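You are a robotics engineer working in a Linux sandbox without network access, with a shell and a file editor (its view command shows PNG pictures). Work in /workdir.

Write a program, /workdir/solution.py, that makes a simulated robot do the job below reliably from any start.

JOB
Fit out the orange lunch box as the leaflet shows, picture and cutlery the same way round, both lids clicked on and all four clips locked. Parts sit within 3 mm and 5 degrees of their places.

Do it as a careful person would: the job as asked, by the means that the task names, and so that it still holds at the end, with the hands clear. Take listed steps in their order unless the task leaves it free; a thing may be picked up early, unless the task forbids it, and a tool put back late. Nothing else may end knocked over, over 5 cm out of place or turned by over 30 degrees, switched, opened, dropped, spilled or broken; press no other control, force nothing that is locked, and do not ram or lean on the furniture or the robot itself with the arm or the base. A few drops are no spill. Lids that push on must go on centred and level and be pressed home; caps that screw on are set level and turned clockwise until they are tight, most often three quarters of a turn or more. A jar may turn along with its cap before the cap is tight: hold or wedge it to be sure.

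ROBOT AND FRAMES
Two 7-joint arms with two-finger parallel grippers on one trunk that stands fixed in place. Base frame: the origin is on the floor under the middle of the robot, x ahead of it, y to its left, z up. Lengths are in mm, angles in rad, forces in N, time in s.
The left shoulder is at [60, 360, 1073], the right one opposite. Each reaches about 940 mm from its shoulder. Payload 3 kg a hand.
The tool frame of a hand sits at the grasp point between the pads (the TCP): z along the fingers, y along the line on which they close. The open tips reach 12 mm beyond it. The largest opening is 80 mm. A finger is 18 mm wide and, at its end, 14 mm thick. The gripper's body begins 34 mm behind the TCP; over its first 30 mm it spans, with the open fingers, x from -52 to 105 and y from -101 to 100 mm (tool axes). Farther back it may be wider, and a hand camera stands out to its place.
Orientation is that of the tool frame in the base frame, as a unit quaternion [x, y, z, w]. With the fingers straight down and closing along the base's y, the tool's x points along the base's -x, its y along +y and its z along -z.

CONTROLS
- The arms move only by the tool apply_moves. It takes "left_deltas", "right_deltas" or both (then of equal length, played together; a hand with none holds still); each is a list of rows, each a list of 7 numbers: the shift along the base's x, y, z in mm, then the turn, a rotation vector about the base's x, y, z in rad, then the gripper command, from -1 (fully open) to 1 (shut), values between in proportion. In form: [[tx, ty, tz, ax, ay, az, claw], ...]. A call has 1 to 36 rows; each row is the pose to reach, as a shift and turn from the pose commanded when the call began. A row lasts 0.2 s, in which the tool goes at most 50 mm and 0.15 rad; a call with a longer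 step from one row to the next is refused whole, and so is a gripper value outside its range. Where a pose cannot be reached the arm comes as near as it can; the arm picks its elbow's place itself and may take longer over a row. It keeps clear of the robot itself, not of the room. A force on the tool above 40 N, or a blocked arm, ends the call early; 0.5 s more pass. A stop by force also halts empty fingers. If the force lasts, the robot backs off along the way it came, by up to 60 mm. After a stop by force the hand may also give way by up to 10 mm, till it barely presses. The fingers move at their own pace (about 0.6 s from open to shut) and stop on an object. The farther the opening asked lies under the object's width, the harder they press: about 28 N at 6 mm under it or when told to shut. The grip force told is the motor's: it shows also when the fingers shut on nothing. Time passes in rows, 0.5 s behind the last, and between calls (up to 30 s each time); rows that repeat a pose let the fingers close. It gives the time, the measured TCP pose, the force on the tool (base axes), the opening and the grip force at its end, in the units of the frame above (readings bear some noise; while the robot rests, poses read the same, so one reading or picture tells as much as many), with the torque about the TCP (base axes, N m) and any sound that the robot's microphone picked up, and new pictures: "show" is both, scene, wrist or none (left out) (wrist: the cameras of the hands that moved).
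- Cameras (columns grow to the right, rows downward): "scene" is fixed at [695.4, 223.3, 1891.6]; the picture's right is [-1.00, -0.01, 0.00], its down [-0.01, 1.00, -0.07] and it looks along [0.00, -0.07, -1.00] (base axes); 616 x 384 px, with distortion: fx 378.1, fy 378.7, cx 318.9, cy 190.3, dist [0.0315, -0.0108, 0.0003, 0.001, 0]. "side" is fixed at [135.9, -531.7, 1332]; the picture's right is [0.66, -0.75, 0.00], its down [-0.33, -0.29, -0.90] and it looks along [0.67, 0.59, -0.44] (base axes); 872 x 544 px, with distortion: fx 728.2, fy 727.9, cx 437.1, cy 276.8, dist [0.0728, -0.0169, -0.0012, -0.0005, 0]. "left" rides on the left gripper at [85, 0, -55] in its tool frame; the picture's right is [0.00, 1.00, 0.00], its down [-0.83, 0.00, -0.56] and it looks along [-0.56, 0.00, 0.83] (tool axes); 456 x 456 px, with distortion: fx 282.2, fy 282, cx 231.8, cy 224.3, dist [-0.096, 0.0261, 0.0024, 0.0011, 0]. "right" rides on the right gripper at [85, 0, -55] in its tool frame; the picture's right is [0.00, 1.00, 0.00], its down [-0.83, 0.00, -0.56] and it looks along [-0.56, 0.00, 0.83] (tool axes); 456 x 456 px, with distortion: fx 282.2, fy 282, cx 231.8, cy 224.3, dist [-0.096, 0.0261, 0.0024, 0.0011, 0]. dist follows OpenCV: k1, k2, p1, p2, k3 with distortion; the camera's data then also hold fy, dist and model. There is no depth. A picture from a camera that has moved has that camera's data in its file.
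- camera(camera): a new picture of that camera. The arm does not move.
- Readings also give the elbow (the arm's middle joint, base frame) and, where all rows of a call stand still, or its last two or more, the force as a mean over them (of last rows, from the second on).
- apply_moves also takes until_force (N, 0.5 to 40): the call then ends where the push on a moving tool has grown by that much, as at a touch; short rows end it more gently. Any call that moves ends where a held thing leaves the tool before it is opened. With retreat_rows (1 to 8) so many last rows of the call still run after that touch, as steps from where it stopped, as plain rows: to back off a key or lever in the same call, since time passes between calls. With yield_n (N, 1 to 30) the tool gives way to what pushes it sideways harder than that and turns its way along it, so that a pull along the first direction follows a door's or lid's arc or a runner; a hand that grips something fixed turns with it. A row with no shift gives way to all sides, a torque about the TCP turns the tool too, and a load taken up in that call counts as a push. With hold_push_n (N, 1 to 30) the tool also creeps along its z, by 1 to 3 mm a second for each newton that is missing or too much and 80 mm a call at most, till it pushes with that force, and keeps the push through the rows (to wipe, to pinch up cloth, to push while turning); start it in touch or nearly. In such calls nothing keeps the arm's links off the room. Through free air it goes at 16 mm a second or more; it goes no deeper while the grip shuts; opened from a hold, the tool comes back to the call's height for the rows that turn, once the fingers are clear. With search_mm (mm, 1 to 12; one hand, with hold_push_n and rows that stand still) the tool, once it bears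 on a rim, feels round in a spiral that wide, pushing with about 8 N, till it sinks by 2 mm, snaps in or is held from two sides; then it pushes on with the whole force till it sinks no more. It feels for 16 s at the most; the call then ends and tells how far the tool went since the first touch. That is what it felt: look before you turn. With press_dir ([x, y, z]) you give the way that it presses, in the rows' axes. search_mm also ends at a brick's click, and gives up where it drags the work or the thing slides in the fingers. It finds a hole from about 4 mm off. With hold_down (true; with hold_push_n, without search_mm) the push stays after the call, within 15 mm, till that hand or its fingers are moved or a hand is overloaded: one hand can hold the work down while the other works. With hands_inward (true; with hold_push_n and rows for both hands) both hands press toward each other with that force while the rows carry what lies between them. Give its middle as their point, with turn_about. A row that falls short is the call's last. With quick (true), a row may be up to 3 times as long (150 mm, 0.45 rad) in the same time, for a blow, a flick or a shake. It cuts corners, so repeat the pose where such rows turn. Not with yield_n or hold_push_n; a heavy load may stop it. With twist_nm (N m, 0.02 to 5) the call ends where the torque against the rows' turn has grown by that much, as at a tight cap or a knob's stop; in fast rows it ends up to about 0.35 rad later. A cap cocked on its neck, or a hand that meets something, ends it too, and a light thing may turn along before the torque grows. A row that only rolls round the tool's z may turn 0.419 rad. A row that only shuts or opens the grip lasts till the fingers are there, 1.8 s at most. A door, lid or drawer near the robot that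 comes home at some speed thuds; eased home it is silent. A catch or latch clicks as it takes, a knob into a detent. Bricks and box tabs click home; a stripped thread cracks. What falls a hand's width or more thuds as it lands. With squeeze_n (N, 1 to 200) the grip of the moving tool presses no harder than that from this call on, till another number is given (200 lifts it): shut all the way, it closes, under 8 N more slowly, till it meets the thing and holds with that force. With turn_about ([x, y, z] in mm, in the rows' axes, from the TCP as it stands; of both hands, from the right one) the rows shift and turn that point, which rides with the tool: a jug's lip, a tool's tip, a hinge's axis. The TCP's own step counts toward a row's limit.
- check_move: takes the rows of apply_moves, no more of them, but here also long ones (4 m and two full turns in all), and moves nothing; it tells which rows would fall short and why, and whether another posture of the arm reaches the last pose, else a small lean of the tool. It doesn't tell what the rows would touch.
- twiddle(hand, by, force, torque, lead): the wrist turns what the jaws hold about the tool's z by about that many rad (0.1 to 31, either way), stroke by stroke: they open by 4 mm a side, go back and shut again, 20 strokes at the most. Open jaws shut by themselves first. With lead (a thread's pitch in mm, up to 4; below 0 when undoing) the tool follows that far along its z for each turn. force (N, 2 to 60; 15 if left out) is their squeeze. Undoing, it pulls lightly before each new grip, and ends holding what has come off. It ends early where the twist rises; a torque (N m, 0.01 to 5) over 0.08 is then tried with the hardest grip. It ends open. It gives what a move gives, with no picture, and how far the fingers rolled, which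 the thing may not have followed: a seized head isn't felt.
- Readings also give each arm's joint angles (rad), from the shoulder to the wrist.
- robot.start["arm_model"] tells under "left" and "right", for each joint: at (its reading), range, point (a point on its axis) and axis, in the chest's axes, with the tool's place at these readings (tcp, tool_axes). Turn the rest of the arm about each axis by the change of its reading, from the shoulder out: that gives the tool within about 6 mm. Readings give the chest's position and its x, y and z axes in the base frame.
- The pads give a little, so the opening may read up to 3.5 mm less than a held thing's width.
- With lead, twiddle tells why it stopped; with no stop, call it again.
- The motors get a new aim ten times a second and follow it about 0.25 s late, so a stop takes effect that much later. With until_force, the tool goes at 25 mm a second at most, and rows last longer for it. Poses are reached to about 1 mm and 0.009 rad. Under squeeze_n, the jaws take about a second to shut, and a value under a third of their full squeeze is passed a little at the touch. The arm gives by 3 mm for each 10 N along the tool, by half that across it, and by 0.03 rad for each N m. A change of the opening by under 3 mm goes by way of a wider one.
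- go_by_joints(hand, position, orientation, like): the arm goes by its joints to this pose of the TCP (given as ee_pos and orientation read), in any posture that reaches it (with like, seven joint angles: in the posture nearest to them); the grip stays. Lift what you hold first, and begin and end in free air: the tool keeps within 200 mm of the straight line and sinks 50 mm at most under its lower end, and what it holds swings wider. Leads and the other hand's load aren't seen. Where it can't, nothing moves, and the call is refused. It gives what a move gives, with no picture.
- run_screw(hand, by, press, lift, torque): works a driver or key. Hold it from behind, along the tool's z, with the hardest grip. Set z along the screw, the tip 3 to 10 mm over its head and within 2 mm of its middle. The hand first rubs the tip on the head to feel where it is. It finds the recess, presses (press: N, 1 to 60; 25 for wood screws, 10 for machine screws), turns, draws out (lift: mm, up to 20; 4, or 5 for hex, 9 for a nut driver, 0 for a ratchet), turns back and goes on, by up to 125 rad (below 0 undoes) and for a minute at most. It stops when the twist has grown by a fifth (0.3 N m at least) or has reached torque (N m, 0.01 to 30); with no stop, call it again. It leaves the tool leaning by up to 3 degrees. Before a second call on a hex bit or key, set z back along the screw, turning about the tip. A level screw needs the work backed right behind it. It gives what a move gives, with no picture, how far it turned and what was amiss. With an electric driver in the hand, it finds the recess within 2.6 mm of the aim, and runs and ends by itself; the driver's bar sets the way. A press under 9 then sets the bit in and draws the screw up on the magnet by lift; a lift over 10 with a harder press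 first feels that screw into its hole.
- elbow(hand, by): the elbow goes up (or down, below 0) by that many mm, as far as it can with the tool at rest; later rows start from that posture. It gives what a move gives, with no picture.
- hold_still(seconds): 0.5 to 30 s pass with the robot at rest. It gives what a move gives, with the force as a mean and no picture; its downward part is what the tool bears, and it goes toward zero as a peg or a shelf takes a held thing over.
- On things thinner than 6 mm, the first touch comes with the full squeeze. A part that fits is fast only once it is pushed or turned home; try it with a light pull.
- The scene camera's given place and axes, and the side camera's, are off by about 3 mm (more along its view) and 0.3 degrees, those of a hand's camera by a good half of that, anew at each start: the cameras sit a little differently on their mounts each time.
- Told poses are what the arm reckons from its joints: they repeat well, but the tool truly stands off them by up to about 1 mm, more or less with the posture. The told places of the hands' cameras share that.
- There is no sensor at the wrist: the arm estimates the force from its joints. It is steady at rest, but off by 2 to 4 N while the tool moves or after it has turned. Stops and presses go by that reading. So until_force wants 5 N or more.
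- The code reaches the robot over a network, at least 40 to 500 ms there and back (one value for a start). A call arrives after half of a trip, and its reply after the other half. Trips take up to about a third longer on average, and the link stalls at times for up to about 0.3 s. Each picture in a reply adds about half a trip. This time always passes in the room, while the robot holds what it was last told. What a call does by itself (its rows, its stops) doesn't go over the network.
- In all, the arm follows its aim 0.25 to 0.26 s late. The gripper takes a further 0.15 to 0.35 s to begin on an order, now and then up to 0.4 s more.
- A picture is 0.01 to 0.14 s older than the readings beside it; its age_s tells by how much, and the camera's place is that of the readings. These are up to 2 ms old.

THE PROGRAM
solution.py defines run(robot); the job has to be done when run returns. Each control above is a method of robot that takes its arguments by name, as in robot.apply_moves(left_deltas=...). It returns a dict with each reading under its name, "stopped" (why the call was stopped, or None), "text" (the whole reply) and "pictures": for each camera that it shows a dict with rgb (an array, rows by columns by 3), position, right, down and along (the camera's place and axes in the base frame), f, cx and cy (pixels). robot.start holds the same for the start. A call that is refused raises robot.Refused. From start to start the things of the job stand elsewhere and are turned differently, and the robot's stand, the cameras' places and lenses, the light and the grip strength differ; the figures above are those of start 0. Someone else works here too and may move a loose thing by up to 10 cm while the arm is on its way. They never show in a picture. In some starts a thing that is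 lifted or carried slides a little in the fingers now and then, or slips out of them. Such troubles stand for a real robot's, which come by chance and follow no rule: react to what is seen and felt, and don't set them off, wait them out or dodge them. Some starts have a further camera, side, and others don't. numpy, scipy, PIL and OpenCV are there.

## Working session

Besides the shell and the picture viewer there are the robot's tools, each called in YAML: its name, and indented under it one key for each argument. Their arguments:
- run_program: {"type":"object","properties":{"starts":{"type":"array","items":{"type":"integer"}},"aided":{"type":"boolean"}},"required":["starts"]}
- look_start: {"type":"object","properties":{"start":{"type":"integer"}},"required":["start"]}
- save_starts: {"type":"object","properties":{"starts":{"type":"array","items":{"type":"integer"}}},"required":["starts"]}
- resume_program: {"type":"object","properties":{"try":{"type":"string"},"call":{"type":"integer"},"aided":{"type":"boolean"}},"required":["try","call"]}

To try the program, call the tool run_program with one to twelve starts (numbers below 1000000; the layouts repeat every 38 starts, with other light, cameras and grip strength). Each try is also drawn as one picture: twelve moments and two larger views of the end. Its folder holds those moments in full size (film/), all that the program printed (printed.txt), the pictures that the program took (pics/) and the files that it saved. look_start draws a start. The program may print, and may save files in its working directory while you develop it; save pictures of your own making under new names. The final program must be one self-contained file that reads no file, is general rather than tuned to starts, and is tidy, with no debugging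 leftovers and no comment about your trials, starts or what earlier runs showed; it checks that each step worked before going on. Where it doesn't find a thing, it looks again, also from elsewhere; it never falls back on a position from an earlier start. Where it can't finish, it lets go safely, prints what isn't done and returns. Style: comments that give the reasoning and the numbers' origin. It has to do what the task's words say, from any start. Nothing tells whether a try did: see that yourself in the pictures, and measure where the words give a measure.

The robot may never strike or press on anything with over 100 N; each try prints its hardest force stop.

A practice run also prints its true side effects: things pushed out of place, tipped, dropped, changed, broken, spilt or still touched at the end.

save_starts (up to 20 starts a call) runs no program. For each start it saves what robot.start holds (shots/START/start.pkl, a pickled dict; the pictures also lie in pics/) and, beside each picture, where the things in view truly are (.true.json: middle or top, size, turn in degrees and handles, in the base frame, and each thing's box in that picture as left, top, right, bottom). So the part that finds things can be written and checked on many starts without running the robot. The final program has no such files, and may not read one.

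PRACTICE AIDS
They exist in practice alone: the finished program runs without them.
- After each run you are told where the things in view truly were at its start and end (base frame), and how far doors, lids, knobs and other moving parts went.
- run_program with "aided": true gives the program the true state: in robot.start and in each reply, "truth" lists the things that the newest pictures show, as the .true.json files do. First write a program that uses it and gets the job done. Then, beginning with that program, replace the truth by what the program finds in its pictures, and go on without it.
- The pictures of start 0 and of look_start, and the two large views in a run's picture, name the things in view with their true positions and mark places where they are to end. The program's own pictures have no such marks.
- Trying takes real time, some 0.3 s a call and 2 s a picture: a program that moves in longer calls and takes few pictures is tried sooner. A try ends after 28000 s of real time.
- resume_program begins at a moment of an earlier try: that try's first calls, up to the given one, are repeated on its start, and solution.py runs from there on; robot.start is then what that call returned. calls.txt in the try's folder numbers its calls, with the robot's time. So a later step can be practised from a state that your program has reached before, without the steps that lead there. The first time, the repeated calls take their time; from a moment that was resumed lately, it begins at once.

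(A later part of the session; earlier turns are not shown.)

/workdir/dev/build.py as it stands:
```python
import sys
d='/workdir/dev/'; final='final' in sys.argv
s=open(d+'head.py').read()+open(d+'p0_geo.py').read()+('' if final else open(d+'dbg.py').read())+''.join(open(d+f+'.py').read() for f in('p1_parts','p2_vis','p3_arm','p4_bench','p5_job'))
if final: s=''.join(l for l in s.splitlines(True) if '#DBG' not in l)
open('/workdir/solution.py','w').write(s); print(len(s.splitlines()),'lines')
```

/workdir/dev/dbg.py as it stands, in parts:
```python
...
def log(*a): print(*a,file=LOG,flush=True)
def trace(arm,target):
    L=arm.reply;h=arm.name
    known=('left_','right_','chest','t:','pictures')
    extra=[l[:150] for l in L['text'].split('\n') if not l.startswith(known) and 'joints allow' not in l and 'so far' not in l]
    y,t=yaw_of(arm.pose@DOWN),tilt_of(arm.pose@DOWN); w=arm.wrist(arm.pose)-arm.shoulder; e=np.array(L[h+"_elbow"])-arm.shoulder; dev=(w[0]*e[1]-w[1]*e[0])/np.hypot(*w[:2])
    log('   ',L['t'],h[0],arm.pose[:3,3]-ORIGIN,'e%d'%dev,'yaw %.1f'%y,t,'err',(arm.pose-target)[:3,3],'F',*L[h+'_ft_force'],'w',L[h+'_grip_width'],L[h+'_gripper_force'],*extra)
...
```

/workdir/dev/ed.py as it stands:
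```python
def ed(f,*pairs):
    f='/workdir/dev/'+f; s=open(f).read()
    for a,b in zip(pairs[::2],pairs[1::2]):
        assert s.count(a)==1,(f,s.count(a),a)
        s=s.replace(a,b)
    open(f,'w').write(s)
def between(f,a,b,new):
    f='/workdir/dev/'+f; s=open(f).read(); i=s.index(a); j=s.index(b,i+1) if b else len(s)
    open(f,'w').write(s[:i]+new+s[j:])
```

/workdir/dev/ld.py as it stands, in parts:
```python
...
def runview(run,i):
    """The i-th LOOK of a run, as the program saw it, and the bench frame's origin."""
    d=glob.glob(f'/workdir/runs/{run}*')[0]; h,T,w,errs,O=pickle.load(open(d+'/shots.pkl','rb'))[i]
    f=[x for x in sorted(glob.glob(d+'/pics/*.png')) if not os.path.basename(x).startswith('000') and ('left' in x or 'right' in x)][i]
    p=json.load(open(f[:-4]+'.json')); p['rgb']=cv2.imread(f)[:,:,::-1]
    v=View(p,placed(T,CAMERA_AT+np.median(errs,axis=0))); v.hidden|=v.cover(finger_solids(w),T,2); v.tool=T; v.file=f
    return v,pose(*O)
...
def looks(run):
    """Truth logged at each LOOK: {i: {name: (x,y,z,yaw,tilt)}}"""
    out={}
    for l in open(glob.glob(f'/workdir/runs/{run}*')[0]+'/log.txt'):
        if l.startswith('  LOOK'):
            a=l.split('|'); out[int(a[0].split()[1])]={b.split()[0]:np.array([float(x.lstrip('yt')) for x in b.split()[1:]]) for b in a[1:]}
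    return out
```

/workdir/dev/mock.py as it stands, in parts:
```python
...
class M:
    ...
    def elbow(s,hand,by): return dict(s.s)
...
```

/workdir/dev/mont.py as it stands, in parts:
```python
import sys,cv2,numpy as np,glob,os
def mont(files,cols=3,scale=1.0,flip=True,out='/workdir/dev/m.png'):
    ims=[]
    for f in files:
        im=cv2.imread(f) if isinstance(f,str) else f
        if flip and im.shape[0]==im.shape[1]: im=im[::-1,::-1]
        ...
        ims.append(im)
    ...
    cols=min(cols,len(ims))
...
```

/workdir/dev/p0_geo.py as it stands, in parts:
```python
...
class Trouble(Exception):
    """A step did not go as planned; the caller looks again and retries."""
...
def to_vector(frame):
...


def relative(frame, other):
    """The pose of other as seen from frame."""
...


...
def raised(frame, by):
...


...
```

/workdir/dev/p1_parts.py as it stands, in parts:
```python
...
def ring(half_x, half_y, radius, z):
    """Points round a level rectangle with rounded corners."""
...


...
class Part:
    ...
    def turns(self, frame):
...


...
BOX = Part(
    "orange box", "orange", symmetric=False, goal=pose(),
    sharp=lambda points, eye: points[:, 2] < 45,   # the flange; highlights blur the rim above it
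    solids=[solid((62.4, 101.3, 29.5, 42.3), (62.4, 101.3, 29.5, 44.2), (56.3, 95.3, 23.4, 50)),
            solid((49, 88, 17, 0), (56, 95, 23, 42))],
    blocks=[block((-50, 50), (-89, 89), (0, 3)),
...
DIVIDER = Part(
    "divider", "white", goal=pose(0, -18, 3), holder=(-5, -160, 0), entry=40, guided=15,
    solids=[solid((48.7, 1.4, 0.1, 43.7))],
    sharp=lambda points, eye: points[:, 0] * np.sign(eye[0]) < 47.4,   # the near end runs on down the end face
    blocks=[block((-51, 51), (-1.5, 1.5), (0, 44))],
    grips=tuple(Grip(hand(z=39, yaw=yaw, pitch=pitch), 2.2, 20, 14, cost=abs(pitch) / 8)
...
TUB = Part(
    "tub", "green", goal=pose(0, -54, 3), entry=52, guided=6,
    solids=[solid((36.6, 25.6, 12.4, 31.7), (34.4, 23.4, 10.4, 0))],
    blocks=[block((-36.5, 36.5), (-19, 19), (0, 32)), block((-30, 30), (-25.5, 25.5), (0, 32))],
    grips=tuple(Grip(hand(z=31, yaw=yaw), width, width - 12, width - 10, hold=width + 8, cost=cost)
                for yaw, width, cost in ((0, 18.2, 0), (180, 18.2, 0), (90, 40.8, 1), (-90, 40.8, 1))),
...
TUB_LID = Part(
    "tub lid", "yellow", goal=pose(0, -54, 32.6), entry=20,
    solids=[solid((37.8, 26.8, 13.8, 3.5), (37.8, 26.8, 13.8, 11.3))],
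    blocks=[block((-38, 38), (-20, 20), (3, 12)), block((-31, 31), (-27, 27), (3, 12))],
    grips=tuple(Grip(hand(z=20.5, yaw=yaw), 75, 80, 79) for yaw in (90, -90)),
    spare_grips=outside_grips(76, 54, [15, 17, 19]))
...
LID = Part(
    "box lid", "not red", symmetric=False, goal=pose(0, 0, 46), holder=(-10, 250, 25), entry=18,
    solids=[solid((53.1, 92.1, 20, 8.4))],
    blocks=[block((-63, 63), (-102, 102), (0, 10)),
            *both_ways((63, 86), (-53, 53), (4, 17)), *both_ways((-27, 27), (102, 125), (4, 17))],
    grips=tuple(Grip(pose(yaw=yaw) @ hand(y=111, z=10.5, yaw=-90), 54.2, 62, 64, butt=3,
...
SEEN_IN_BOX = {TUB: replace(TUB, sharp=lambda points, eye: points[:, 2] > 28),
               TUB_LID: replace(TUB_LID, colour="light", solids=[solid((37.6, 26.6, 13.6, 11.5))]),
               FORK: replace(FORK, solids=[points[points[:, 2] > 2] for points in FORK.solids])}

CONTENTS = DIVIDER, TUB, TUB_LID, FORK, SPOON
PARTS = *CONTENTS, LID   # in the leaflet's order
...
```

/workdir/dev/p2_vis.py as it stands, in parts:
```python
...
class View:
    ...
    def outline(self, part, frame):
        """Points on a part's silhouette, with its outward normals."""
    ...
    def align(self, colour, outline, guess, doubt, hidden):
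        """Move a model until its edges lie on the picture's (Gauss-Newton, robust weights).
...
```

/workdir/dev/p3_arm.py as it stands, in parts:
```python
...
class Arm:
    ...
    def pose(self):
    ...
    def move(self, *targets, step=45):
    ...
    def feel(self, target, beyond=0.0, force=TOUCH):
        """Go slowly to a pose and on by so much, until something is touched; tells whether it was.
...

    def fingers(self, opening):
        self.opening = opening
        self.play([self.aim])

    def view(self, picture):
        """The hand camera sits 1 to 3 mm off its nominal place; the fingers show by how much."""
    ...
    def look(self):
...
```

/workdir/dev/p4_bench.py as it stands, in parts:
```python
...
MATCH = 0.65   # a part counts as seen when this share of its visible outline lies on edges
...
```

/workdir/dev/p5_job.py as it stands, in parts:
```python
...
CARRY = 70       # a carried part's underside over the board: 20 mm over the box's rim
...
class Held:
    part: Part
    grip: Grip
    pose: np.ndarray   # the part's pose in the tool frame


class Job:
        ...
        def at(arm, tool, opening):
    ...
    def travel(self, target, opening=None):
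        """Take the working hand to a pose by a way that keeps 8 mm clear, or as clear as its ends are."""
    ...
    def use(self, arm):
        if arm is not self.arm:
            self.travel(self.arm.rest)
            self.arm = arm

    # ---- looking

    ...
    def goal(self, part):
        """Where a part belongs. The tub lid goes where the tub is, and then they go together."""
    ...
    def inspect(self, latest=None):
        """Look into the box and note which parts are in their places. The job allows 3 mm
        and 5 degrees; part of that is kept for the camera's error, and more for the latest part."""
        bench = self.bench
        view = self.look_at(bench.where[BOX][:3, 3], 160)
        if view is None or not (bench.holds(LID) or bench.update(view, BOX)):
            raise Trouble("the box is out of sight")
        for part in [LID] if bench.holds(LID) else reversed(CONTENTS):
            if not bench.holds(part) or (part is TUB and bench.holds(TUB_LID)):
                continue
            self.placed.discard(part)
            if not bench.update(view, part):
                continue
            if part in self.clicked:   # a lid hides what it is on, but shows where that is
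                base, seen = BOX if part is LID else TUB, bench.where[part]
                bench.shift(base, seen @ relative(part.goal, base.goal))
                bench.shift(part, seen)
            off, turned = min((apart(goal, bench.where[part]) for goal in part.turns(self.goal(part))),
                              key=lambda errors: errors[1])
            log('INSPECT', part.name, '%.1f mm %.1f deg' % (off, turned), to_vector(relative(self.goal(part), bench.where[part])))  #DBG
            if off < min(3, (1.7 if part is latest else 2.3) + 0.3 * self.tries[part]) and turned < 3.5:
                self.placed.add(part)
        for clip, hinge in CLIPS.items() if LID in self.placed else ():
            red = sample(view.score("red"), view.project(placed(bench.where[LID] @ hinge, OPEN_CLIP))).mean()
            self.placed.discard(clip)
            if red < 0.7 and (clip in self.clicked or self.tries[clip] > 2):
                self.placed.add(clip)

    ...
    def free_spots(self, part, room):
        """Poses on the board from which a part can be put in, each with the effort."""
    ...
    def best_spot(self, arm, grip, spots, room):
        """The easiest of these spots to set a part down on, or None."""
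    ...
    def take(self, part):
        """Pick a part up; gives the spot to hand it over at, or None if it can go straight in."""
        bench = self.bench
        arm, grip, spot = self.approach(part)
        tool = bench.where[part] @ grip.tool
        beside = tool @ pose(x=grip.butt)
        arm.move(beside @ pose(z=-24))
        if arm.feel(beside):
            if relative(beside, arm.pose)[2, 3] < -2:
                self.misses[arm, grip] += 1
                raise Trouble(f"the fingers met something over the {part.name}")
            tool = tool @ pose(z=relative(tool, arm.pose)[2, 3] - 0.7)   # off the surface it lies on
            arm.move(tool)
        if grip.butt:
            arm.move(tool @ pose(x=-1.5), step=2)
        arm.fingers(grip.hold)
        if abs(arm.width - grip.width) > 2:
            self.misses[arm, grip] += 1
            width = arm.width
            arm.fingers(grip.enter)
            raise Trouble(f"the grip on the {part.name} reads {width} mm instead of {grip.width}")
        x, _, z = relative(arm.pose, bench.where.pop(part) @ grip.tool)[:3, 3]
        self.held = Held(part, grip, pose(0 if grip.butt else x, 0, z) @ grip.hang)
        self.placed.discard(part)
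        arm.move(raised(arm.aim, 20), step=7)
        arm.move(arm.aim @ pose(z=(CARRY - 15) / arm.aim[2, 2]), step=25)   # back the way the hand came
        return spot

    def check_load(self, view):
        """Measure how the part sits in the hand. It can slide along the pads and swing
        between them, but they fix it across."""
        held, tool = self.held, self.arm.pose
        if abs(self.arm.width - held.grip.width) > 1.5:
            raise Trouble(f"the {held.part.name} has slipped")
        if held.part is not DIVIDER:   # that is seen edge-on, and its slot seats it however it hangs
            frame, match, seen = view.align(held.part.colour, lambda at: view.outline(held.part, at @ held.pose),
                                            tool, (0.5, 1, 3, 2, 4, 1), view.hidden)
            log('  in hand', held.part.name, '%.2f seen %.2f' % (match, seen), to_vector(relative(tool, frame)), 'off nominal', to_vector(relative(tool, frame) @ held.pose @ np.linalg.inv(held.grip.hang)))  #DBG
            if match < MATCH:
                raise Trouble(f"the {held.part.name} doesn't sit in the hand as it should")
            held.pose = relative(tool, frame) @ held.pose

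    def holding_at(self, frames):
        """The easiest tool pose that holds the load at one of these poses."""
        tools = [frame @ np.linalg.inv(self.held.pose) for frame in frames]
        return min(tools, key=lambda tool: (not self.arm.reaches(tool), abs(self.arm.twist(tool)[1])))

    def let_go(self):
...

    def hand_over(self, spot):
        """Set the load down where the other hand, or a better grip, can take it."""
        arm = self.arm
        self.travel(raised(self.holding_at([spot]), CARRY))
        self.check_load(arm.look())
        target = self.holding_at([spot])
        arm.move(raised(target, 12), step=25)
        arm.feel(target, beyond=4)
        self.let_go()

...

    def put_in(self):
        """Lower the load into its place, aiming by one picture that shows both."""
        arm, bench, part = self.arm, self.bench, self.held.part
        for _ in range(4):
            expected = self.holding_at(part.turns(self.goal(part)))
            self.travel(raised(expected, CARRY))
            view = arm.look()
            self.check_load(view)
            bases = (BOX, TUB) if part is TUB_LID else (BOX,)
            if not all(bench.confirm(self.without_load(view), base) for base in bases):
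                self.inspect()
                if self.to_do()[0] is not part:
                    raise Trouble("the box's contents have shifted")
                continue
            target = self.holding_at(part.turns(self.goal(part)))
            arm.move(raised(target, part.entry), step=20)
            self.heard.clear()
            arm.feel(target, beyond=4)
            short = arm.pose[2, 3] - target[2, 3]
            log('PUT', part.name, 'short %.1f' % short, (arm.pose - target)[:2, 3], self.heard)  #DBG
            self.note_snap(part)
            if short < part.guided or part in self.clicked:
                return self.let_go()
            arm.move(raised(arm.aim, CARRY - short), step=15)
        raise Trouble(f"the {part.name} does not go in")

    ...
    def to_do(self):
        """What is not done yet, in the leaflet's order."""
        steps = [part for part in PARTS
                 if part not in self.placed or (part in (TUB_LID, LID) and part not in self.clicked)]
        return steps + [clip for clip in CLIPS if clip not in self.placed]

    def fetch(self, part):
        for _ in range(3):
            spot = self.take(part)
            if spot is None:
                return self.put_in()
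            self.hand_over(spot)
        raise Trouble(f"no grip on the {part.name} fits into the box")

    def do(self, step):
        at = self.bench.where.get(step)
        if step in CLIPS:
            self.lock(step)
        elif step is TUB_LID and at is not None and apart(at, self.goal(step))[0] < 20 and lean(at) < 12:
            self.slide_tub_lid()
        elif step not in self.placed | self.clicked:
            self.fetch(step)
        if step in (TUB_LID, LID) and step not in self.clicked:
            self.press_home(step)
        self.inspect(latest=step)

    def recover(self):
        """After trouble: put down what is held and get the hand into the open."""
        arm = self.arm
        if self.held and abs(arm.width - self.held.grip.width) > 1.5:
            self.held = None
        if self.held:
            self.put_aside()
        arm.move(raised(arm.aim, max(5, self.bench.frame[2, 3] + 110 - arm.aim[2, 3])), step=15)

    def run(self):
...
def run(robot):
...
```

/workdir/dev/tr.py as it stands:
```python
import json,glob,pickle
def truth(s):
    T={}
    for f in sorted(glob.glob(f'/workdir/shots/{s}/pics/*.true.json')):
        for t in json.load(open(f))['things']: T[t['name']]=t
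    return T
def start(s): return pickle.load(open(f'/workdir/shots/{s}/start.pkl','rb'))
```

```bash
cd /workdir/dev && ./lg 029_start44 | sed -n '/STEP tub$/,/STEP tub lid/p' | sed 's/| div[^|]*//; s/| spoon.*| box/box/; s/| spoon.*//' | cut -c1-150; for r in 025_start41 025_start42 029_start43 029_start45 029_start47; do ./lg $r | grep -E -A1 "in hand tub [01]|INSPECT tub [0-9]" | grep -E "tub|confirm"; done
```

```text
STEP tub
PLAN tub right [0 0 31. 0 0 -90.] 40.8 None
 53.0 l [-305.3 315.4 234.7] e24 yaw -0.1 [0 -0.] err [-0.1 -0.1 0.5] F 1.4 0.2 -0.3 w 80.0 0.1
 56.6 r [-44.1 -460.6 102.6] e-3 yaw -96.2 [0.2 0.1] err [0.4 0.4 0.6] F -0.1 1.6 0.6 w 28.8 0.0
 LOOK 5 | tub 641 -327 776 y174 t0 
 measure tub free 0.98 flat 0.97 seen 1.00 [-44.6 -461. -9. 0 0 -5.7] free-flat [-0.1 0.3 1.3 0.7 0.2 -0.1]
 57.9 r [-43.9 -460.4 46.] e-3 yaw -95.6 [0.1 -0.1] err [0.9 0.6 0.] F -1.6 1.5 0.3 w 28.8 0.0
 60.8 r [-44.4 -460.5 21.4] e-2 yaw -95.6 [0.1 -0.1] err [0.4 0.5 -0.6] F 1.9 0.9 -0.6 w 28.8 0.1
 66.4 r [-44.4 -460.5 21.4] e-2 yaw -95.6 [0.1 -0.1] err [0.3 0.4 -0.5] F 1.8 1.2 -0.5 w 40.0 0.1
 67.6 r [-44.8 -460.7 41.8] e-3 yaw -95.6 [0.1 -0.1] err [-0.1 0.2 -0.1] F -0.2 0.1 1.8 w 40.0 0.0
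 68.8 r [-44.8 -460.8 97.8] e-1 yaw -95.6 [0.1 -0.1] err [0 0.1 0.9] F -1.1 0.7 -0.1 w 40.0 0.1
 73.9 r [-7.9 -130 102.5] e-73 yaw 55.4 [-0.3 -0.] err [0.4 -0.1 0.3] F 3.8 -1.6 -3.3 w 40.0 0.1
 75.6 r [0.3 -54.6 103.8] e-65 yaw 89.8 [0 -0.2] err [0.3 0.1 0.4] F 4.7 -0.6 -1.2 w 40.0 0.1
 LOOK 6 | tub 685 81 857 y0 t0 box 685 135 794 y0 t0
 in hand tub 0.81 seen 0.80 [-1.3 0.4 -0.2 0.2 3.5 0.1] off nominal [-1.9 0.4 -0.8 0.2 3.5 0.1]
 confirm orange box 0.88 seen 0.70 [0.8 -0.2 0.8 0 0 -0.3]
 76.9 r [1. -56.5 85.5] e-72 yaw 89.8 [3.6 0.1] err [0.2 -0.3 0.4] F 4.1 -0.4 -2.4 w 40.0 0.1
 82.5 r [1.5 -56.8 35.] e-69 yaw 89.7 [3.5 0.1] err [0.7 -0.6 5.9] F 0.1 -0.8 -2.2 w 40.0 0.0 TOUCH25
PUT tub short 1.9 [0.7 -0.6] []
 84.4 r [1.3 -56.7 34.8] e-69 yaw 89.8 [3.6 0.1] err [-0.2 0.1 -0.2] F 1.4 -0.4 -0.2 w 30.4 0.0
 85.8 r [1.2 -58.8 79.5] e-71 yaw 89.7 [3.6 0.1] err [-0.4 0.7 -0.4] F 0.8 -1.1 0.1 w 31.0 0.1
 89.5 r [-305.8 -584.1 234.2] e68 yaw 0.1 [0.5 0.1] err [-0.4 0.4 0.] F -0.7 -0.1 1.9 w 31.0 0.0
 92.3 l [0.3 -1.1 159.6] e19 yaw -0.2 [-0.1 0.2] err [-0.5 -0.7 -0.4] F -0.5 0.5 -2.2 w 80.0 0.0
 LOOK 7 | tub 687 80 788 y0 t0 box 685 135 794 y0 t0
 measure orange box free 0.99 flat 0.99 seen 1.00 [-0.2 -0.3 0 0 0 0.] free-flat [-0.1 0 -0.2 -0.1 0.2 -0.]
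 measure tub free 1.00 flat 1.00 seen 1.00 [1.5 -54.9 3. 0 0 179.6] free-flat [0.3 0.1 0.3 0.6 -0.2 -0.1]
INSPECT tub 1.8 mm 0.5 deg [1.7 -0.6 0 0 0 179.5]
 measure divider free 1.00 flat 0.99 seen 1.00 [0.2 -18.7 3. 0 0 0.] free-flat [-1.1 0.2 1.7 0 -0.4 0.1]
INSPECT divider 0.5 mm 0.0 deg [0.4 -0.3 0 0 0 -0.]
STEP tub lid
 in hand tub 0.87 seen 0.72 [-0.4 0 -0.3 1.8 0.5 0.2] off nominal [-0.6 0 -0.6 1.8 0.5 0.2]
 confirm orange box 0.97 seen 0.74 [0.2 -0.2 0 0 0 -0.2]
INSPECT tub 0.6 mm 0.1 deg [-0.6 0 0 0 0 0.1]
 in hand tub 0.94 seen 0.70 [0.7 0.4 -1.5 -1.2 -0.1 0.3] off nominal [0.6 0.4 -1.7 -1.2 -0.1 0.3]
 in hand tub 0.85 seen 0.71 [-0.1 0.1 -2.5 -1.5 -1.7 0.2] off nominal [0.4 0.1 -2.6 -1.5 -1.7 0.2]
 confirm orange box 0.99 seen 0.72 [0.3 0.6 -0.1 0 0 -0.1]
INSPECT tub 1.0 mm 0.6 deg [-0.5 -0.8 0 0 0 179.4]
 in hand tub 0.87 seen 0.72 [-0.6 -0.1 0.5 -0.6 -0.2 0.2] off nominal [-0.5 -0.1 0.2 -0.6 -0.2 0.2]
 confirm orange box 0.98 seen 0.72 [1.5 -0.4 0 0 0 0.1]
INSPECT tub 0.5 mm 0.1 deg [0 -0.5 0 0 0 -179.9]
 in hand tub 0.76 seen 0.72 [-0.8 -0.1 -0.4 -2.1 0.9 -0.] off nominal [-1. -0.1 -0.4 -2.1 0.9 -0.]
 confirm orange box 0.98 seen 0.74 [0.3 0.3 -0.1 0 0 -0.1]
INSPECT tub 0.7 mm 0.2 deg [-0.6 0.4 0 0 0 0.2]
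 in hand tub 0.92 seen 0.74 [-0.3 -0.5 -1.5 0.4 2.4 0.1] off nominal [0.2 -0.5 -1.2 0.4 2.4 0.1]
 in hand tub 0.85 seen 0.72 [-0.2 0 0.8 -0.6 0.4 0.1] off nominal [-0.4 0 0.9 -0.6 0.4 0.1]
 confirm orange box 0.99 seen 0.72 [0.2 0.6 -0.1 0 0 0.1]
INSPECT tub 0.0 mm 0.3 deg [0 0 0 0 0 179.7]
```

```bash
cd /workdir/dev && cat > t.py <<'E'
from ld import *
import sys
for key,part,h in(('tub',TUB,16),):
 for run in('024','025_start41','025_start42','029_start43','029_start44','029_start45','029_start47'):
  L=looks(run)
  for i in L:
    if key not in L[i] or L[i][key][2]<830 or i>25: continue
    v,O=runview(run,i); t=L[i][key]
    if t[4]>3: continue
    F=pose(*t[:3]-[0,0,h],t[3]); H=relative(v.tool,F)
    s='%s %d t%d'%(run[-2:],i,t[4])
    for n,m in (('all',part),('rim',SEEN_IN_BOX[part]),('ring',replace(part,solids=[ring(36.6, 25.6, 12.4, 31.7)],sharp=None))):
      for d in((.5,1,3,2,4,1),)+(((.5,1,3,.3,.3,1),) if n=='all' else ()):
        G,ma,_=v.align('green',lambda at:v.outline(m,at@H),v.tool,d,v.hidden)
        s+='| %s %.2f %s '%(n,ma,to_vector(relative(v.tool,G))[:5].round(1))
    print(s)
E
python3 t.py | sed 's/  */ /g'
```

```text
24 6 t0| all 0.90 [-0.5 -0.4 0.8 0.3 1.3] | all 0.87 [-0.5 -0.4 1.1 0. 0.5] | rim 0.97 [-0.3 -0.4 0.9 0.1 0.8] | ring 0.55 [ 0.1 -0.3 0.9 0.1 0.6] 
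41 6 t2| all 0.88 [-1.1 -0.6 -0.6 2.1 0.8] | all 0.78 [-1.1 -0.7 -0.4 0.2 0.2] | rim 0.93 [-0.8 -0.6 -0.4 1.7 0.4] | ring 0.52 [-0.6 -0.6 -0.4 1.6 0.2] 
42 6 t2| all 0.94 [ 0.2 0.1 -0.9 -1.1 -0.1] | all 0.93 [ 0.2 -0.2 -0.9 -0.2 -0. ] | rim 1.00 [-0. -0.1 0.8 -0.9 -2.3] | ring 0.52 [ 0. -0.1 0.8 -0.9 -2.3] 
42 8 t3| all 0.85 [ 0.4 -0.6 0. -1.4 -1.5] | all 0.79 [ 0.4 -0.6 -0.3 -0.4 -0.5] | rim 0.91 [ 0.4 -0.5 0.2 -2. -1.9] | ring 0.53 [ 0.6 -0.5 0.2 -1.8 -2. ] 
43 6 t1| all 0.86 [-1. -0.7 -0.7 -0.5 -0.5] | all 0.86 [-1. -0.7 -0.8 -0.2 -0.2] | rim 0.93 [-0.8 -0.6 -0.6 -0.5 -0.6] | ring 0.54 [-0.5 -0.7 -0.6 -0.6 -0.8] 
44 6 t0| all 0.81 [-0.8 -0.2 -1. 0.5 2.7] | all 0.79 [-0.7 -0.6 0. 0.1 0.3] | rim 0.77 [-0.2 -0.5 -0.4 0.4 0.9] | ring 0.40 [ 0. -0.7 2.7 0.1 -6.3] 
45 6 t2| all 0.75 [-0.2 -0.3 -0.1 -1.8 1. ] | all 0.69 [-0. -0.2 -0.1 -0.1 0.2] | rim 0.92 [ 0. -0.2 0. -2. 0.7] | ring 0.52 [ 0.3 -0.2 0. -1.9 0.5] 
47 6 t0| all 0.93 [ 0.6 -1.6 -2.3 0.2 2.7] | all 0.87 [-0.3 -1.3 -1. 0. 1.2] | rim 0.98 [-0.1 -1. 1.9 1. -2.7] | ring 0.51 [-0.1 -1. 1.9 1. -2.7] 
47 8 t1| all 0.85 [-0.3 0.9 0.3 -0.7 0.2] | all 0.85 [-0.2 1. 0.2 -0. -0. ] | rim 0.92 [-0.2 0.6 0.4 -1. 0. ] | ring 0.52 [ 0.2 0.5 0.3 -1.1 -0.3] 
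```

```bash
cd /workdir/dev && python3 - <<'E'
from ed import *
between('p5_job.py','    def check_load(self, view):','    def holding_at','''    def check_load(self, view):
        """Measure how the part sits in the hand; tells whether that worked. It is taken
        to sit nearly as it was gripped, unless a slide between the pads fits clearly better."""
        held, tool = self.held, self.arm.pose
        if abs(self.arm.width - held.grip.width) > 2:
            raise Trouble(f"the {held.part.name} has slipped")
        if held.part is DIVIDER:   # it is seen edge-on, and its slot seats it however it hangs
            return True
        model = SEEN_IN_BOX[TUB] if held.part is TUB else held.part
        firm, slid = (view.align(model.colour, lambda at: view.outline(model, at @ held.pose), tool, doubt, view.hidden)
                      for doubt in ((0.3, 1, 1, 1, 0.4, 1), (2, 1, 4, 3, 6, 2)))
        frame, match, _ = slid if slid[1] > firm[1] + 0.08 else firm
        log('  in hand', held.part.name, '%.2f slid %.2f' % (firm[1], slid[1]), to_vector(relative(tool, firm[0])), to_vector(relative(tool, slid[0])))  #DBG
        if match > MATCH:
            held.pose = relative(tool, frame) @ held.pose
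        return match > MATCH

''')
between('p5_job.py','    def hand_over(self, spot):','    def put_in','''    def set_down(self, spot):
        """Set the load down on the board, where the other hand, or a better grip, can take it."""
        arm = self.arm
        self.travel(raised(self.holding_at([spot]), CARRY))
        if self.check_load(arm.look()):   # otherwise it feels for the board from up here
            arm.move(raised(self.holding_at([spot]), 12), step=25)
        arm.feel(self.holding_at([spot]), beyond=5)
        self.let_go()

    def put_aside(self):
        held, self.held = self.held, None
        room = self.room()
        spot = self.best_spot(self.arm, held.grip, list(self.free_spots(held.part, room)), room)
        self.held = held
        self.set_down(held.source if spot is None else spot)

''')
ed('p5_job.py',
'self.hand_over(spot)','self.set_down(spot)',
'''    pose: np.ndarray   # the part's pose in the tool frame
''','''    pose: np.ndarray     # the part's pose in the tool frame
    source: np.ndarray   # where it was taken from
''',
'''        x, _, z = relative(arm.pose, bench.where.pop(part) @ grip.tool)[:3, 3]
        self.held = Held(part, grip, pose(0 if grip.butt else x, 0, z) @ grip.hang)
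''','''        source = bench.where.pop(part)
        x, _, z = relative(arm.pose, source @ grip.tool)[:3, 3]
        self.held = Held(part, grip, pose(0 if grip.butt else x, 0, z) @ grip.hang, source)
''',
'''            self.check_load(view)
''','''            if not self.check_load(view):
                raise Trouble(f"the {part.name} doesn't sit in the hand as it should")
''',
'''                         for goal in part.turns(self.goal(part)))
            if effort''','''                         for goal in part.turns(self.bench.where[BOX] @ part.goal))
            if effort''',
'''            if short < part.guided or part in self.clicked:
''','''            if short < part.guided or part in self.clicked:
                if part not in LIDS:
                    arm.settle(raised(target, short + 0.8))
''',
'''            self.travel(self.arm.rest)
            self.arm = arm
''','''            self.travel(self.arm.rest)
            self.arm.raise_elbow()
            self.arm = arm
''',
'(part in (TUB_LID, LID) and','(part in LIDS and','step in (TUB_LID, LID) and','step in LIDS and',
'abs(arm.width - self.held.grip.width) > 1.5','abs(arm.width - self.held.grip.width) > 2')
ed('p1_parts.py','CONTENTS = DIVIDER','LIDS = TUB_LID, LID\nCONTENTS = DIVIDER')
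ed('p3_arm.py','''    def fingers(self, opening):''','''    def settle(self, target):
        """Go to a pose, and again until the move's chance error comes out under 0.4 mm."""
        for _ in range(5):
            self.move(raised(target, 1), target)
            if np.hypot(*(self.pose - target)[:2, 3]) < 0.4:
                return

    def raise_elbow(self):
        """Long moves let the elbow drift sideways, toward the room and the joints' stops."""
        self.reply = self.robot.elbow(hand=self.name, by=100)
        self.readings = 0
        trace(self, self.aim)  #DBG

    def fingers(self, opening):''')
E
python3 build.py; python3 mock.py 6
```

```text
1291 lines
The lunch box is fitted out and locked.
6 divider 0.5 tub 0.1 tub lid 0.1 fork 0.0 spoon 0.1 box lid 0.4 calls 128 pics 26 15 s
```

run_program:
  starts: [44,46,48,49,50,51]
  aided: true

```text
start 44: the program ran to its end; ended at 307 s after 168 calls; force stops 0; side effects: none; picture: runs/032_start44/film.png
truly, at the start (base frame, mm): lunch box divider middle [680.0, -25.0, 791.0], turned -90.0 degrees; pickle tub middle [641.0, -327.0, 776.0], turned 84.0 degrees; small spoon middle [647.0, -150.0, 784.0], turned -90.0 degrees; small fork middle [605.0, -150.0, 783.0], turned -90.0 degrees; pickle tub lid middle [782.0, -117.0, 772.0], turned 4.0 degrees; balloon lunch box lid middle [675.0, 385.0, 799.0], turned -90.0 degrees; purple lunch box left end clip middle [695.0, -480.0, 932.0], turned to -0.0 degrees (shut 0.0, open 110.0); orange lunch box middle [685.0, 135.0, 794.0], turned -90.0 degrees; purple lunch box near side clip middle [635.0, -584.0, 932.0], turned to -0.0 degrees (shut 0.0, open 110.0); orange lunch box right end clip middle [675.0, 271.0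, 805.0], turned to 110.0 degrees (shut 0.0, open 110.0); lunch box work board middle [665.0, 135.0, 779.0], turned -90.0 degrees; purple lunch box lid middle [700.0, -580.0, 941.0], turned -87.0 degrees; purple lunch box middle [700.0, -580.0, 915.0], turned -87.0 degrees; orange lunch box near side clip middle [600.0, 385.0, 805.0], turned to 110.0 degrees (shut 0.0, open 110.0); lunch box leaflet middle [879.0, 149.0, 893.0], turned -90.0 degrees; polythene bag middle [915.0, -351.0, 773.0], its own corners [[918.0, -271.0, 785.0], [969.0, -384.0, 774.0], [930.0, -424.0, 760.0], [956.0, -308.0, 772.0]], 53% lying open
truly, at the end (base frame, mm): lunch box divider middle [685.0, 116.0, 794.0], turned -90.0 degrees; pickle tub middle [686.0, 79.0, 788.0], turned -90.0 degrees; small spoon middle [703.0, 169.0, 792.0], turned -90.0 degrees; small fork middle [664.0, 168.0, 791.0], turned -90.0 degrees; pickle tub lid middle [685.0, 79.0, 806.0], turned 91.0 degrees; balloon lunch box lid middle [684.0, 133.0, 820.0], turned -90.0 degrees; purple lunch box near side clip middle [635.0, -584.0, 932.0], turned to -0.0 degrees (shut 0.0, open 110.0); purple lunch box left end clip middle [695.0, -480.0, 932.0], turned to -0.0 degrees (shut 0.0, open 110.0); purple lunch box lid middle [700.0, -580.0, 941.0], turned -87.0 degrees; purple lunch box middle [700.0, -580.0, 915.0], turned -87.0 degrees; purple lunch box far side clip middle [764.0, -577.0, 932.0], turned to -0.0 degrees (shut 0.0, open 110.0); orange lunch box left end clip middle [684.0, 238.0, 812.0], turned to 0.2 degrees (shut 0.0, open 110.0); orange lunch box near side clip middle [618.0, 133.0, 811.0], turned to 0.4 degrees (shut 0.0, open 110.0)
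truly, parts that move: purple lunch box left end clip turns from 0 (shut) to 110 (open) degrees: -0 at the start, -0 to -0 on the way, -0 at the end; purple lunch box near side clip turns from 0 (shut) to 110 (open) degrees: -0 at the start, -0 to -0 on the way, -0 at the end; orange lunch box right end clip turns from 0 (shut) to 110 (open) degrees: 110 at the start, 0.2 to 110 on the way, 0.3 at the end; orange lunch box near side clip turns from 0 (shut) to 110 (open) degrees: 110 at the start, 0.2 to 110 on the way, 0.4 at the end; orange lunch box far side clip turns from 0 (shut) to 110 (open) degrees: 110 at the start, 0.2 to 110 on the way, 0.3 at the end; orange lunch box left end clip turns from 0 (shut) to 110 (open) degrees: 110 at the start, 0.2 to 110 on the way, 0.2 at the end; pink lunch box near side clip turns from 0 (shut) to 110 (open) degrees: -0 at the start, -0 to -0 on the way, -0 at the end; right bench cupboard door turns from 0 (shut) to 108 (open) degrees: 0 at the start, 0 to 0 on the way, 0 at the end
The lunch box is fitted out and locked.

start 46: the program ran to its end; ended at 297 s after 156 calls; force stops 0; side effects: none; picture: runs/032_start46/film.png
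truly, at the start (base frame, mm): lunch box divider middle [630.0, 25.0, 791.0], turned -90.0 degrees; pickle tub middle [646.0, -275.0, 776.0], turned -68.0 degrees; small spoon middle [597.0, -100.0, 784.0], turned -90.0 degrees; small fork middle [555.0, -100.0, 783.0], turned -90.0 degrees; pickle tub lid middle [761.0, -191.0, 766.0], turned -104.0 degrees; balloon lunch box lid middle [625.0, 435.0, 799.0], turned -90.0 degrees; purple lunch box left end clip middle [645.0, -430.0, 932.0], turned to -0.0 degrees (shut 0.0, open 110.0); orange lunch box middle [635.0, 185.0, 794.0], turned -90.0 degrees; orange lunch box right end clip middle [625.0, 322.0, 805.0], turned to 110.0 degrees (shut 0.0, open 110.0); lunch box work board middle [615.0, 185.0, 779.0], turned -90.0 degrees; purple lunch box near side clip middle [586.0, -533.0, 932.0], turned to -0.0 degrees (shut 0.0, open 110.0); orange lunch box near side clip middle [550.0, 435.0, 805.0], turned to 110.0 degrees (shut 0.0, open 110.0); purple lunch box lid middle [650.0, -530.0, 941.0], turned -87.0 degrees; purple lunch box middle [650.0, -530.0, 915.0], turned -87.0 degrees; lunch box leaflet middle [829.0, 199.0, 893.0], turned -90.0 degrees; orange lunch box far side clip middle [700.0, 435.0, 805.0], turned to 110.0 degrees (shut 0.0, open 110.0)
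truly, at the end (base frame, mm): lunch box divider middle [636.0, 167.0, 794.0], turned -91.0 degrees; pickle tub middle [634.0, 130.0, 788.0], turned 90.0 degrees; small spoon middle [656.0, 219.0, 792.0], turned -91.0 degrees; small fork middle [616.0, 221.0, 791.0], turned -91.0 degrees; pickle tub lid middle [634.0, 130.0, 807.0], turned -90.0 degrees; balloon lunch box lid middle [636.0, 184.0, 820.0], turned -91.0 degrees; purple lunch box near side clip middle [586.0, -533.0, 932.0], turned to -0.0 degrees (shut 0.0, open 110.0); purple lunch box left end clip middle [645.0, -430.0, 932.0], turned to -0.0 degrees (shut 0.0, open 110.0); purple lunch box lid middle [650.0, -530.0, 941.0], turned -87.0 degrees; purple lunch box middle [650.0, -530.0, 915.0], turned -87.0 degrees; purple lunch box right end clip middle [655.0, -630.0, 932.0], turned to -0.0 degrees (shut 0.0, open 110.0); purple lunch box far side clip middle [714.0, -527.0, 932.0], turned to -0.0 degrees (shut 0.0, open 110.0); orange lunch box left end clip middle [637.0, 289.0, 812.0], turned to 0.2 degrees (shut 0.0, open 110.0); orange lunch box near side clip middle [571.0, 185.0, 811.0], turned to 0.4 degrees (shut 0.0, open 110.0); lunch box work board middle [615.0, 185.0, 779.0], turned -90.0 degrees; orange lunch box middle [636.0, 184.0, 794.0], turned -91.0 degrees
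truly, parts that move: purple lunch box left end clip turns from 0 (shut) to 110 (open) degrees: -0 at the start, -0 to -0 on the way, -0 at the end; orange lunch box right end clip turns from 0 (shut) to 110 (open) degrees: 110 at the start, 0.2 to 110 on the way, 0.3 at the end; purple lunch box near side clip turns from 0 (shut) to 110 (open) degrees: -0 at the start, -0 to -0 on the way, -0 at the end; orange lunch box near side clip turns from 0 (shut) to 110 (open) degrees: 110 at the start, 0.3 to 110 on the way, 0.4 at the end; orange lunch box far side clip turns from 0 (shut) to 110 (open) degrees: 110 at the start, 0.2 to 110 on the way, 0.3 at the end; purple lunch box far side clip turns from 0 (shut) to 110 (open) degrees: -0 at the start, -0 to -0 on the way, -0 at the end; orange lunch box left end clip turns from 0 (shut) to 110 (open) degrees: 110 at the start, 0.2 to 110 on the way, 0.2 at the end; pink lunch box near side clip turns from 0 (shut) to 110 (open) degrees: -0 at the start, -0 to -0 on the way, -0 at the end
tub lid: the right arm did not get there: stopped in row 2 (right hand): the arm was blocked; the commanded pose is now the measured one
The lunch box is fitted out and locked.

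start 48: the program ran to its end; ended at 339 s after 194 calls; force stops 0; side effects: none; picture: runs/032_start48/film.png
truly, at the start (base frame, mm): lunch box divider middle [680.0, -25.0, 791.0], turned -90.0 degrees; pickle tub middle [721.0, -100.0, 785.0], turned -90.0 degrees; small spoon middle [647.0, -150.0, 784.0], turned -90.0 degrees; small fork middle [605.0, -150.0, 783.0], turned -90.0 degrees; pickle tub lid middle [818.0, -152.0, 766.0], turned 62.0 degrees; balloon lunch box lid middle [675.0, 385.0, 799.0], turned -90.0 degrees; purple lunch box left end clip middle [695.0, -480.0, 932.0], turned to -0.0 degrees (shut 0.0, open 110.0); orange lunch box right end clip middle [675.0, 271.0, 805.0], turned to 110.0 degrees (shut 0.0, open 110.0); purple lunch box near side clip middle [635.0, -584.0, 932.0], turned to -0.0 degrees (shut 0.0, open 110.0); orange lunch box middle [685.0, 135.0, 794.0], turned -90.0 degrees; lunch box work board middle [665.0, 135.0, 779.0], turned -90.0 degrees; orange lunch box near side clip middle [600.0, 385.0, 805.0], turned to 110.0 degrees (shut 0.0, open 110.0); purple lunch box lid middle [700.0, -580.0, 941.0], turned -87.0 degrees; purple lunch box middle [700.0, -580.0, 915.0], turned -87.0 degrees; purple lunch box far side clip middle [764.0, -577.0, 932.0], turned to -0.0 degrees (shut 0.0, open 110.0); orange lunch box far side clip middle [750.0, 385.0, 805.0], turned to 110.0 degrees (shut 0.0, open 110.0)
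truly, at the end (base frame, mm): lunch box divider middle [685.0, 118.0, 794.0], turned -89.0 degrees; pickle tub middle [685.0, 82.0, 788.0], turned -89.0 degrees; small spoon middle [704.0, 172.0, 792.0], turned -89.0 degrees; small fork middle [665.0, 171.0, 791.0], turned -89.0 degrees; pickle tub lid middle [685.0, 81.0, 807.0], turned 91.0 degrees; balloon lunch box lid middle [685.0, 136.0, 820.0], turned -89.0 degrees; purple lunch box near side clip middle [635.0, -584.0, 932.0], turned to -0.0 degrees (shut 0.0, open 110.0); purple lunch box left end clip middle [695.0, -480.0, 932.0], turned to -0.0 degrees (shut 0.0, open 110.0); purple lunch box lid middle [700.0, -580.0, 941.0], turned -87.0 degrees; purple lunch box middle [700.0, -580.0, 915.0], turned -87.0 degrees; purple lunch box far side clip middle [764.0, -577.0, 932.0], turned to -0.0 degrees (shut 0.0, open 110.0); orange lunch box left end clip middle [684.0, 240.0, 812.0], turned to 0.2 degrees (shut 0.0, open 110.0); orange lunch box near side clip middle [620.0, 135.0, 811.0], turned to 0.4 degrees (shut 0.0, open 110.0)
truly, parts that move: purple lunch box left end clip turns from 0 (shut) to 110 (open) degrees: -0 at the start, -0 to -0 on the way, -0 at the end; orange lunch box right end clip turns from 0 (shut) to 110 (open) degrees: 110 at the start, 0.2 to 110 on the way, 0.2 at the end; purple lunch box near side clip turns from 0 (shut) to 110 (open) degrees: -0 at the start, -0 to -0 on the way, -0 at the end; orange lunch box near side clip turns from 0 (shut) to 110 (open) degrees: 110 at the start, 0.3 to 110 on the way, 0.4 at the end; purple lunch box far side clip turns from 0 (shut) to 110 (open) degrees: -0 at the start, -0 to -0 on the way, -0 at the end; orange lunch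 box far side clip turns from 0 (shut) to 110 (open) degrees: 110 at the start, 0.2 to 110 on the way, 0.3 at the end; orange lunch box left end clip turns from 0 (shut) to 110 (open) degrees: 110 at the start, 0.2 to 110 on the way, 0.2 at the end; pink lunch box near side clip turns from 0 (shut) to 110 (open) degrees: -0 at the start, -0 to -0 on the way, -0 at the end
The lunch box is fitted out and locked.

start 49: the program ran to its end; ended at 381 s after 189 calls; force stops 0; side effects: lb tub lid is still touched; picture: runs/032_start49/film.png
truly, at the start (base frame, mm): lunch box divider middle [780.0, -25.0, 791.0], turned -90.0 degrees; pickle tub middle [821.0, -100.0, 785.0], turned -90.0 degrees; small spoon middle [747.0, -150.0, 784.0], turned -90.0 degrees; small fork middle [705.0, -150.0, 783.0], turned -90.0 degrees; pickle tub lid middle [876.0, -215.0, 774.0], turned 148.0 degrees; balloon lunch box lid middle [775.0, 385.0, 799.0], turned -90.0 degrees; orange lunch box right end clip middle [775.0, 271.0, 805.0], turned to 110.0 degrees (shut 0.0, open 110.0); orange lunch box near side clip middle [700.0, 385.0, 805.0], turned to 110.0 degrees (shut 0.0, open 110.0); orange lunch box middle [785.0, 135.0, 794.0], turned -90.0 degrees; lunch box work board middle [765.0, 135.0, 779.0], turned -90.0 degrees; purple lunch box left end clip middle [795.0, -480.0, 932.0], turned to -0.0 degrees (shut 0.0, open 110.0); orange lunch box far side clip middle [850.0, 385.0, 805.0], turned to 110.0 degrees (shut 0.0, open 110.0)
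truly, at the end (base frame, mm): lunch box divider middle [784.0, 114.0, 794.0], turned -91.0 degrees; pickle tub middle [382.0, 449.0, 969.0], turned -179.0 degrees; small spoon middle [747.0, -150.0, 784.0], turned -90.0 degrees; small fork middle [705.0, -150.0, 783.0], turned -90.0 degrees; pickle tub lid middle [382.0, 449.0, 987.0], turned -180.0 degrees; balloon lunch box lid middle [775.0, 385.0, 799.0], turned -90.0 degrees; orange lunch box near side clip middle [701.0, 385.0, 805.0], turned to 109.7 degrees (shut 0.0, open 110.0); purple lunch box near side clip middle [735.0, -584.0, 932.0], turned to -0.0 degrees (shut 0.0, open 110.0); purple lunch box left end clip middle [795.0, -480.0, 932.0], turned to -0.0 degrees (shut 0.0, open 110.0); orange lunch box left end clip middle [775.0, 498.0, 805.0], turned to 109.7 degrees (shut 0.0, open 110.0); purple lunch box lid middle [800.0, -580.0, 941.0], turned -87.0 degrees
truly, parts that move: orange lunch box right end clip turns from 0 (shut) to 110 (open) degrees: 110 at the start, 109.7 to 110 on the way, 109.7 at the end; orange lunch box near side clip turns from 0 (shut) to 110 (open) degrees: 110 at the start, 109.7 to 110 on the way, 109.7 at the end; purple lunch box left end clip turns from 0 (shut) to 110 (open) degrees: -0 at the start, -0 to -0 on the way, -0 at the end; orange lunch box far side clip turns from 0 (shut) to 110 (open) degrees: 110 at the start, 109.7 to 110 on the way, 109.7 at the end; pink lunch box right end clip turns from 0 (shut) to 110 (open) degrees: -0 at the start, -0 to -0 on the way, -0 at the end; orange lunch box left end clip turns from 0 (shut) to 110 (open) degrees: 110 at the start, 109.7 to 110 on the way, 109.7 at the end; right bench cupboard door turns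 from 0 (shut) to 108 (open) degrees: 0 at the start, 0 to 0 on the way, 0 at the end; purple lunch box near side clip turns from 0 (shut) to 110 (open) degrees: -0 at the start, -0 to -0 on the way, -0 at the end
tub: the grip on the tub reads 2.4 mm instead of 50
tub lid: the left arm did not get there: out of reach
tub lid: the left arm did not get there: out of reach
tub lid: the left arm did not get there: out of reach
tub lid: the left arm did not get there: out of reach
tub lid: the left arm did not get there: out of reach
tub lid: the left arm did not get there: out of reach
Not done: tub lid, fork, spoon, box lid, near clip, far clip, right clip, left clip

start 50: the program ran to its end; ended at 420 s after 200 calls; force stops 0; side effects: none; picture: runs/032_start50/film.png
truly, at the start (base frame, mm): lunch box divider middle [730.0, 25.0, 791.0], turned -90.0 degrees; pickle tub middle [716.0, -247.0, 776.0], turned -37.0 degrees; small spoon middle [697.0, -100.0, 784.0], turned -90.0 degrees; small fork middle [655.0, -100.0, 783.0], turned -90.0 degrees; pickle tub lid middle [791.0, -78.0, 775.0], turned 39.0 degrees; balloon lunch box lid middle [725.0, 435.0, 799.0], turned -90.0 degrees; orange lunch box near side clip middle [650.0, 435.0, 805.0], turned to 110.0 degrees (shut 0.0, open 110.0); orange lunch box right end clip middle [725.0, 322.0, 805.0], turned to 110.0 degrees (shut 0.0, open 110.0); orange lunch box middle [735.0, 185.0, 794.0], turned -90.0 degrees; lunch box work board middle [715.0, 185.0, 779.0], turned -90.0 degrees; orange lunch box far side clip middle [800.0, 435.0, 805.0], turned to 110.0 degrees (shut 0.0, open 110.0); purple lunch box near side clip middle [686.0, -533.0, 932.0], turned to -0.0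 degrees (shut 0.0, open 110.0); orange lunch box left end clip middle [725.0, 548.0, 805.0], turned to 110.0 degrees (shut 0.0, open 110.0); purple lunch box lid middle [750.0, -530.0, 941.0], turned -87.0 degrees; purple lunch box middle [750.0, -530.0, 915.0], turned -87.0 degrees; lunch box leaflet middle [929.0, 199.0, 893.0], turned -90.0 degrees
truly, at the end (base frame, mm): lunch box divider middle [732.0, 163.0, 794.0], turned -89.0 degrees; pickle tub middle [732.0, 128.0, 788.0], turned 91.0 degrees; small spoon middle [751.0, 218.0, 792.0], turned -89.0 degrees; small fork middle [711.0, 217.0, 791.0], turned -89.0 degrees; pickle tub lid middle [732.0, 127.0, 807.0], turned 91.0 degrees; balloon lunch box lid middle [732.0, 181.0, 820.0], turned -89.0 degrees; purple lunch box near side clip middle [686.0, -533.0, 932.0], turned to -0.0 degrees (shut 0.0, open 110.0); purple lunch box lid middle [750.0, -530.0, 941.0], turned -87.0 degrees; purple lunch box middle [750.0, -530.0, 915.0], turned -87.0 degrees; orange lunch box left end clip middle [731.0, 286.0, 812.0], turned to 0.2 degrees (shut 0.0, open 110.0); orange lunch box near side clip middle [666.0, 180.0, 811.0], turned to 0.3 degrees (shut 0.0, open 110.0)
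truly, parts that move: orange lunch box near side clip turns from 0 (shut) to 110 (open) degrees: 110 at the start, 0.2 to 110 on the way, 0.3 at the end; orange lunch box right end clip turns from 0 (shut) to 110 (open) degrees: 110 at the start, 0.2 to 110 on the way, 0.2 at the end; orange lunch box far side clip turns from 0 (shut) to 110 (open) degrees: 110 at the start, 0.1 to 110 on the way, 0.3 at the end; purple lunch box near side clip turns from 0 (shut) to 110 (open) degrees: -0 at the start, -0 to -0 on the way, -0 at the end; orange lunch box left end clip turns from 0 (shut) to 110 (open) degrees: 110 at the start, 0.2 to 110 on the way, 0.2 at the end; pink lunch box right end clip turns from 0 (shut) to 110 (open) degrees: -0 at the start, -0 to -0 on the way, -0 at the end; white basket handle turns from 0 (shut) to 180 (open) degrees: -0 at the start, -0 to -0 on the way, -0 at the end; right bench cupboard door turns from 0 (shut) to 108 (open) degrees: 0 at the start, 0 to 0 on the way, 0 at the end
The lunch box is fitted out and locked.

start 51: the program ran to its end; ended at 346 s after 183 calls; force stops 0; side effects: none; picture: runs/032_start51/film.png
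truly, at the start (base frame, mm): lunch box divider middle [730.0, 25.0, 791.0], turned -90.0 degrees; pickle tub middle [867.0, -101.0, 776.0], turned 49.0 degrees; small spoon middle [697.0, -100.0, 784.0], turned -90.0 degrees; small fork middle [655.0, -100.0, 783.0], turned -90.0 degrees; pickle tub lid middle [749.0, -208.0, 773.0], turned 132.0 degrees; balloon lunch box lid middle [725.0, 435.0, 799.0], turned -90.0 degrees; purple lunch box left end clip middle [745.0, -430.0, 932.0], turned to -0.0 degrees (shut 0.0, open 110.0); orange lunch box middle [735.0, 185.0, 794.0], turned -90.0 degrees; lunch box work board middle [715.0, 185.0, 779.0], turned -90.0 degrees; purple lunch box near side clip middle [685.0, -534.0, 932.0], turned to -0.0 degrees (shut 0.0, open 110.0); orange lunch box right end clip middle [725.0, 321.0, 805.0], turned to 110.0 degrees (shut 0.0, open 110.0); orange lunch box near side clip middle [650.0, 435.0, 805.0], turned to 110.0 degrees (shut 0.0, open 110.0); purple lunch box lid middle [750.0, -530.0, 941.0], turned -87.0 degrees; purple lunch box middle [750.0, -530.0, 915.0], turned -87.0 degrees
truly, at the end (base frame, mm): lunch box divider middle [735.0, 168.0, 794.0], turned -90.0 degrees; pickle tub middle [736.0, 132.0, 788.0], turned 91.0 degrees; small spoon middle [755.0, 221.0, 792.0], turned -90.0 degrees; small fork middle [716.0, 221.0, 791.0], turned -90.0 degrees; pickle tub lid middle [736.0, 132.0, 807.0], turned 91.0 degrees; balloon lunch box lid middle [736.0, 186.0, 820.0], turned -90.0 degrees; purple lunch box near side clip middle [685.0, -534.0, 932.0], turned to -0.0 degrees (shut 0.0, open 110.0); purple lunch box left end clip middle [745.0, -430.0, 932.0], turned to -0.0 degrees (shut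 0.0, open 110.0); purple lunch box lid middle [750.0, -530.0, 941.0], turned -87.0 degrees; purple lunch box middle [750.0, -530.0, 915.0], turned -87.0 degrees; orange lunch box left end clip middle [736.0, 290.0, 812.0], turned to 0.2 degrees (shut 0.0, open 110.0); orange lunch box near side clip middle [671.0, 185.0, 811.0], turned to 0.3 degrees (shut 0.0, open 110.0)
truly, parts that move: purple lunch box left end clip turns from 0 (shut) to 110 (open) degrees: -0 at the start, -0 to -0 on the way, -0 at the end; purple lunch box near side clip turns from 0 (shut) to 110 (open) degrees: -0 at the start, -0 to -0 on the way, -0 at the end; orange lunch box right end clip turns from 0 (shut) to 110 (open) degrees: 110 at the start, 0.2 to 110 on the way, 0.2 at the end; orange lunch box near side clip turns from 0 (shut) to 110 (open) degrees: 110 at the start, 0.2 to 110 on the way, 0.3 at the end; orange lunch box far side clip turns from 0 (shut) to 110 (open) degrees: 110 at the start, 0.2 to 110 on the way, 0.3 at the end; orange lunch box left end clip turns from 0 (shut) to 110 (open) degrees: 110 at the start, 0.2 to 110 on the way, 0.2 at the end; pink lunch box right end clip turns from 0 (shut) to 110 (open) degrees: -0 at the start, -0 to -0 on the way, -0 at the end; right bench cupboard door turns from 0 (shut) to 108 (open) degrees: 0 at the start, 0 to 0 on the way, 0 at the end
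The lunch box is fitted out and locked.
```

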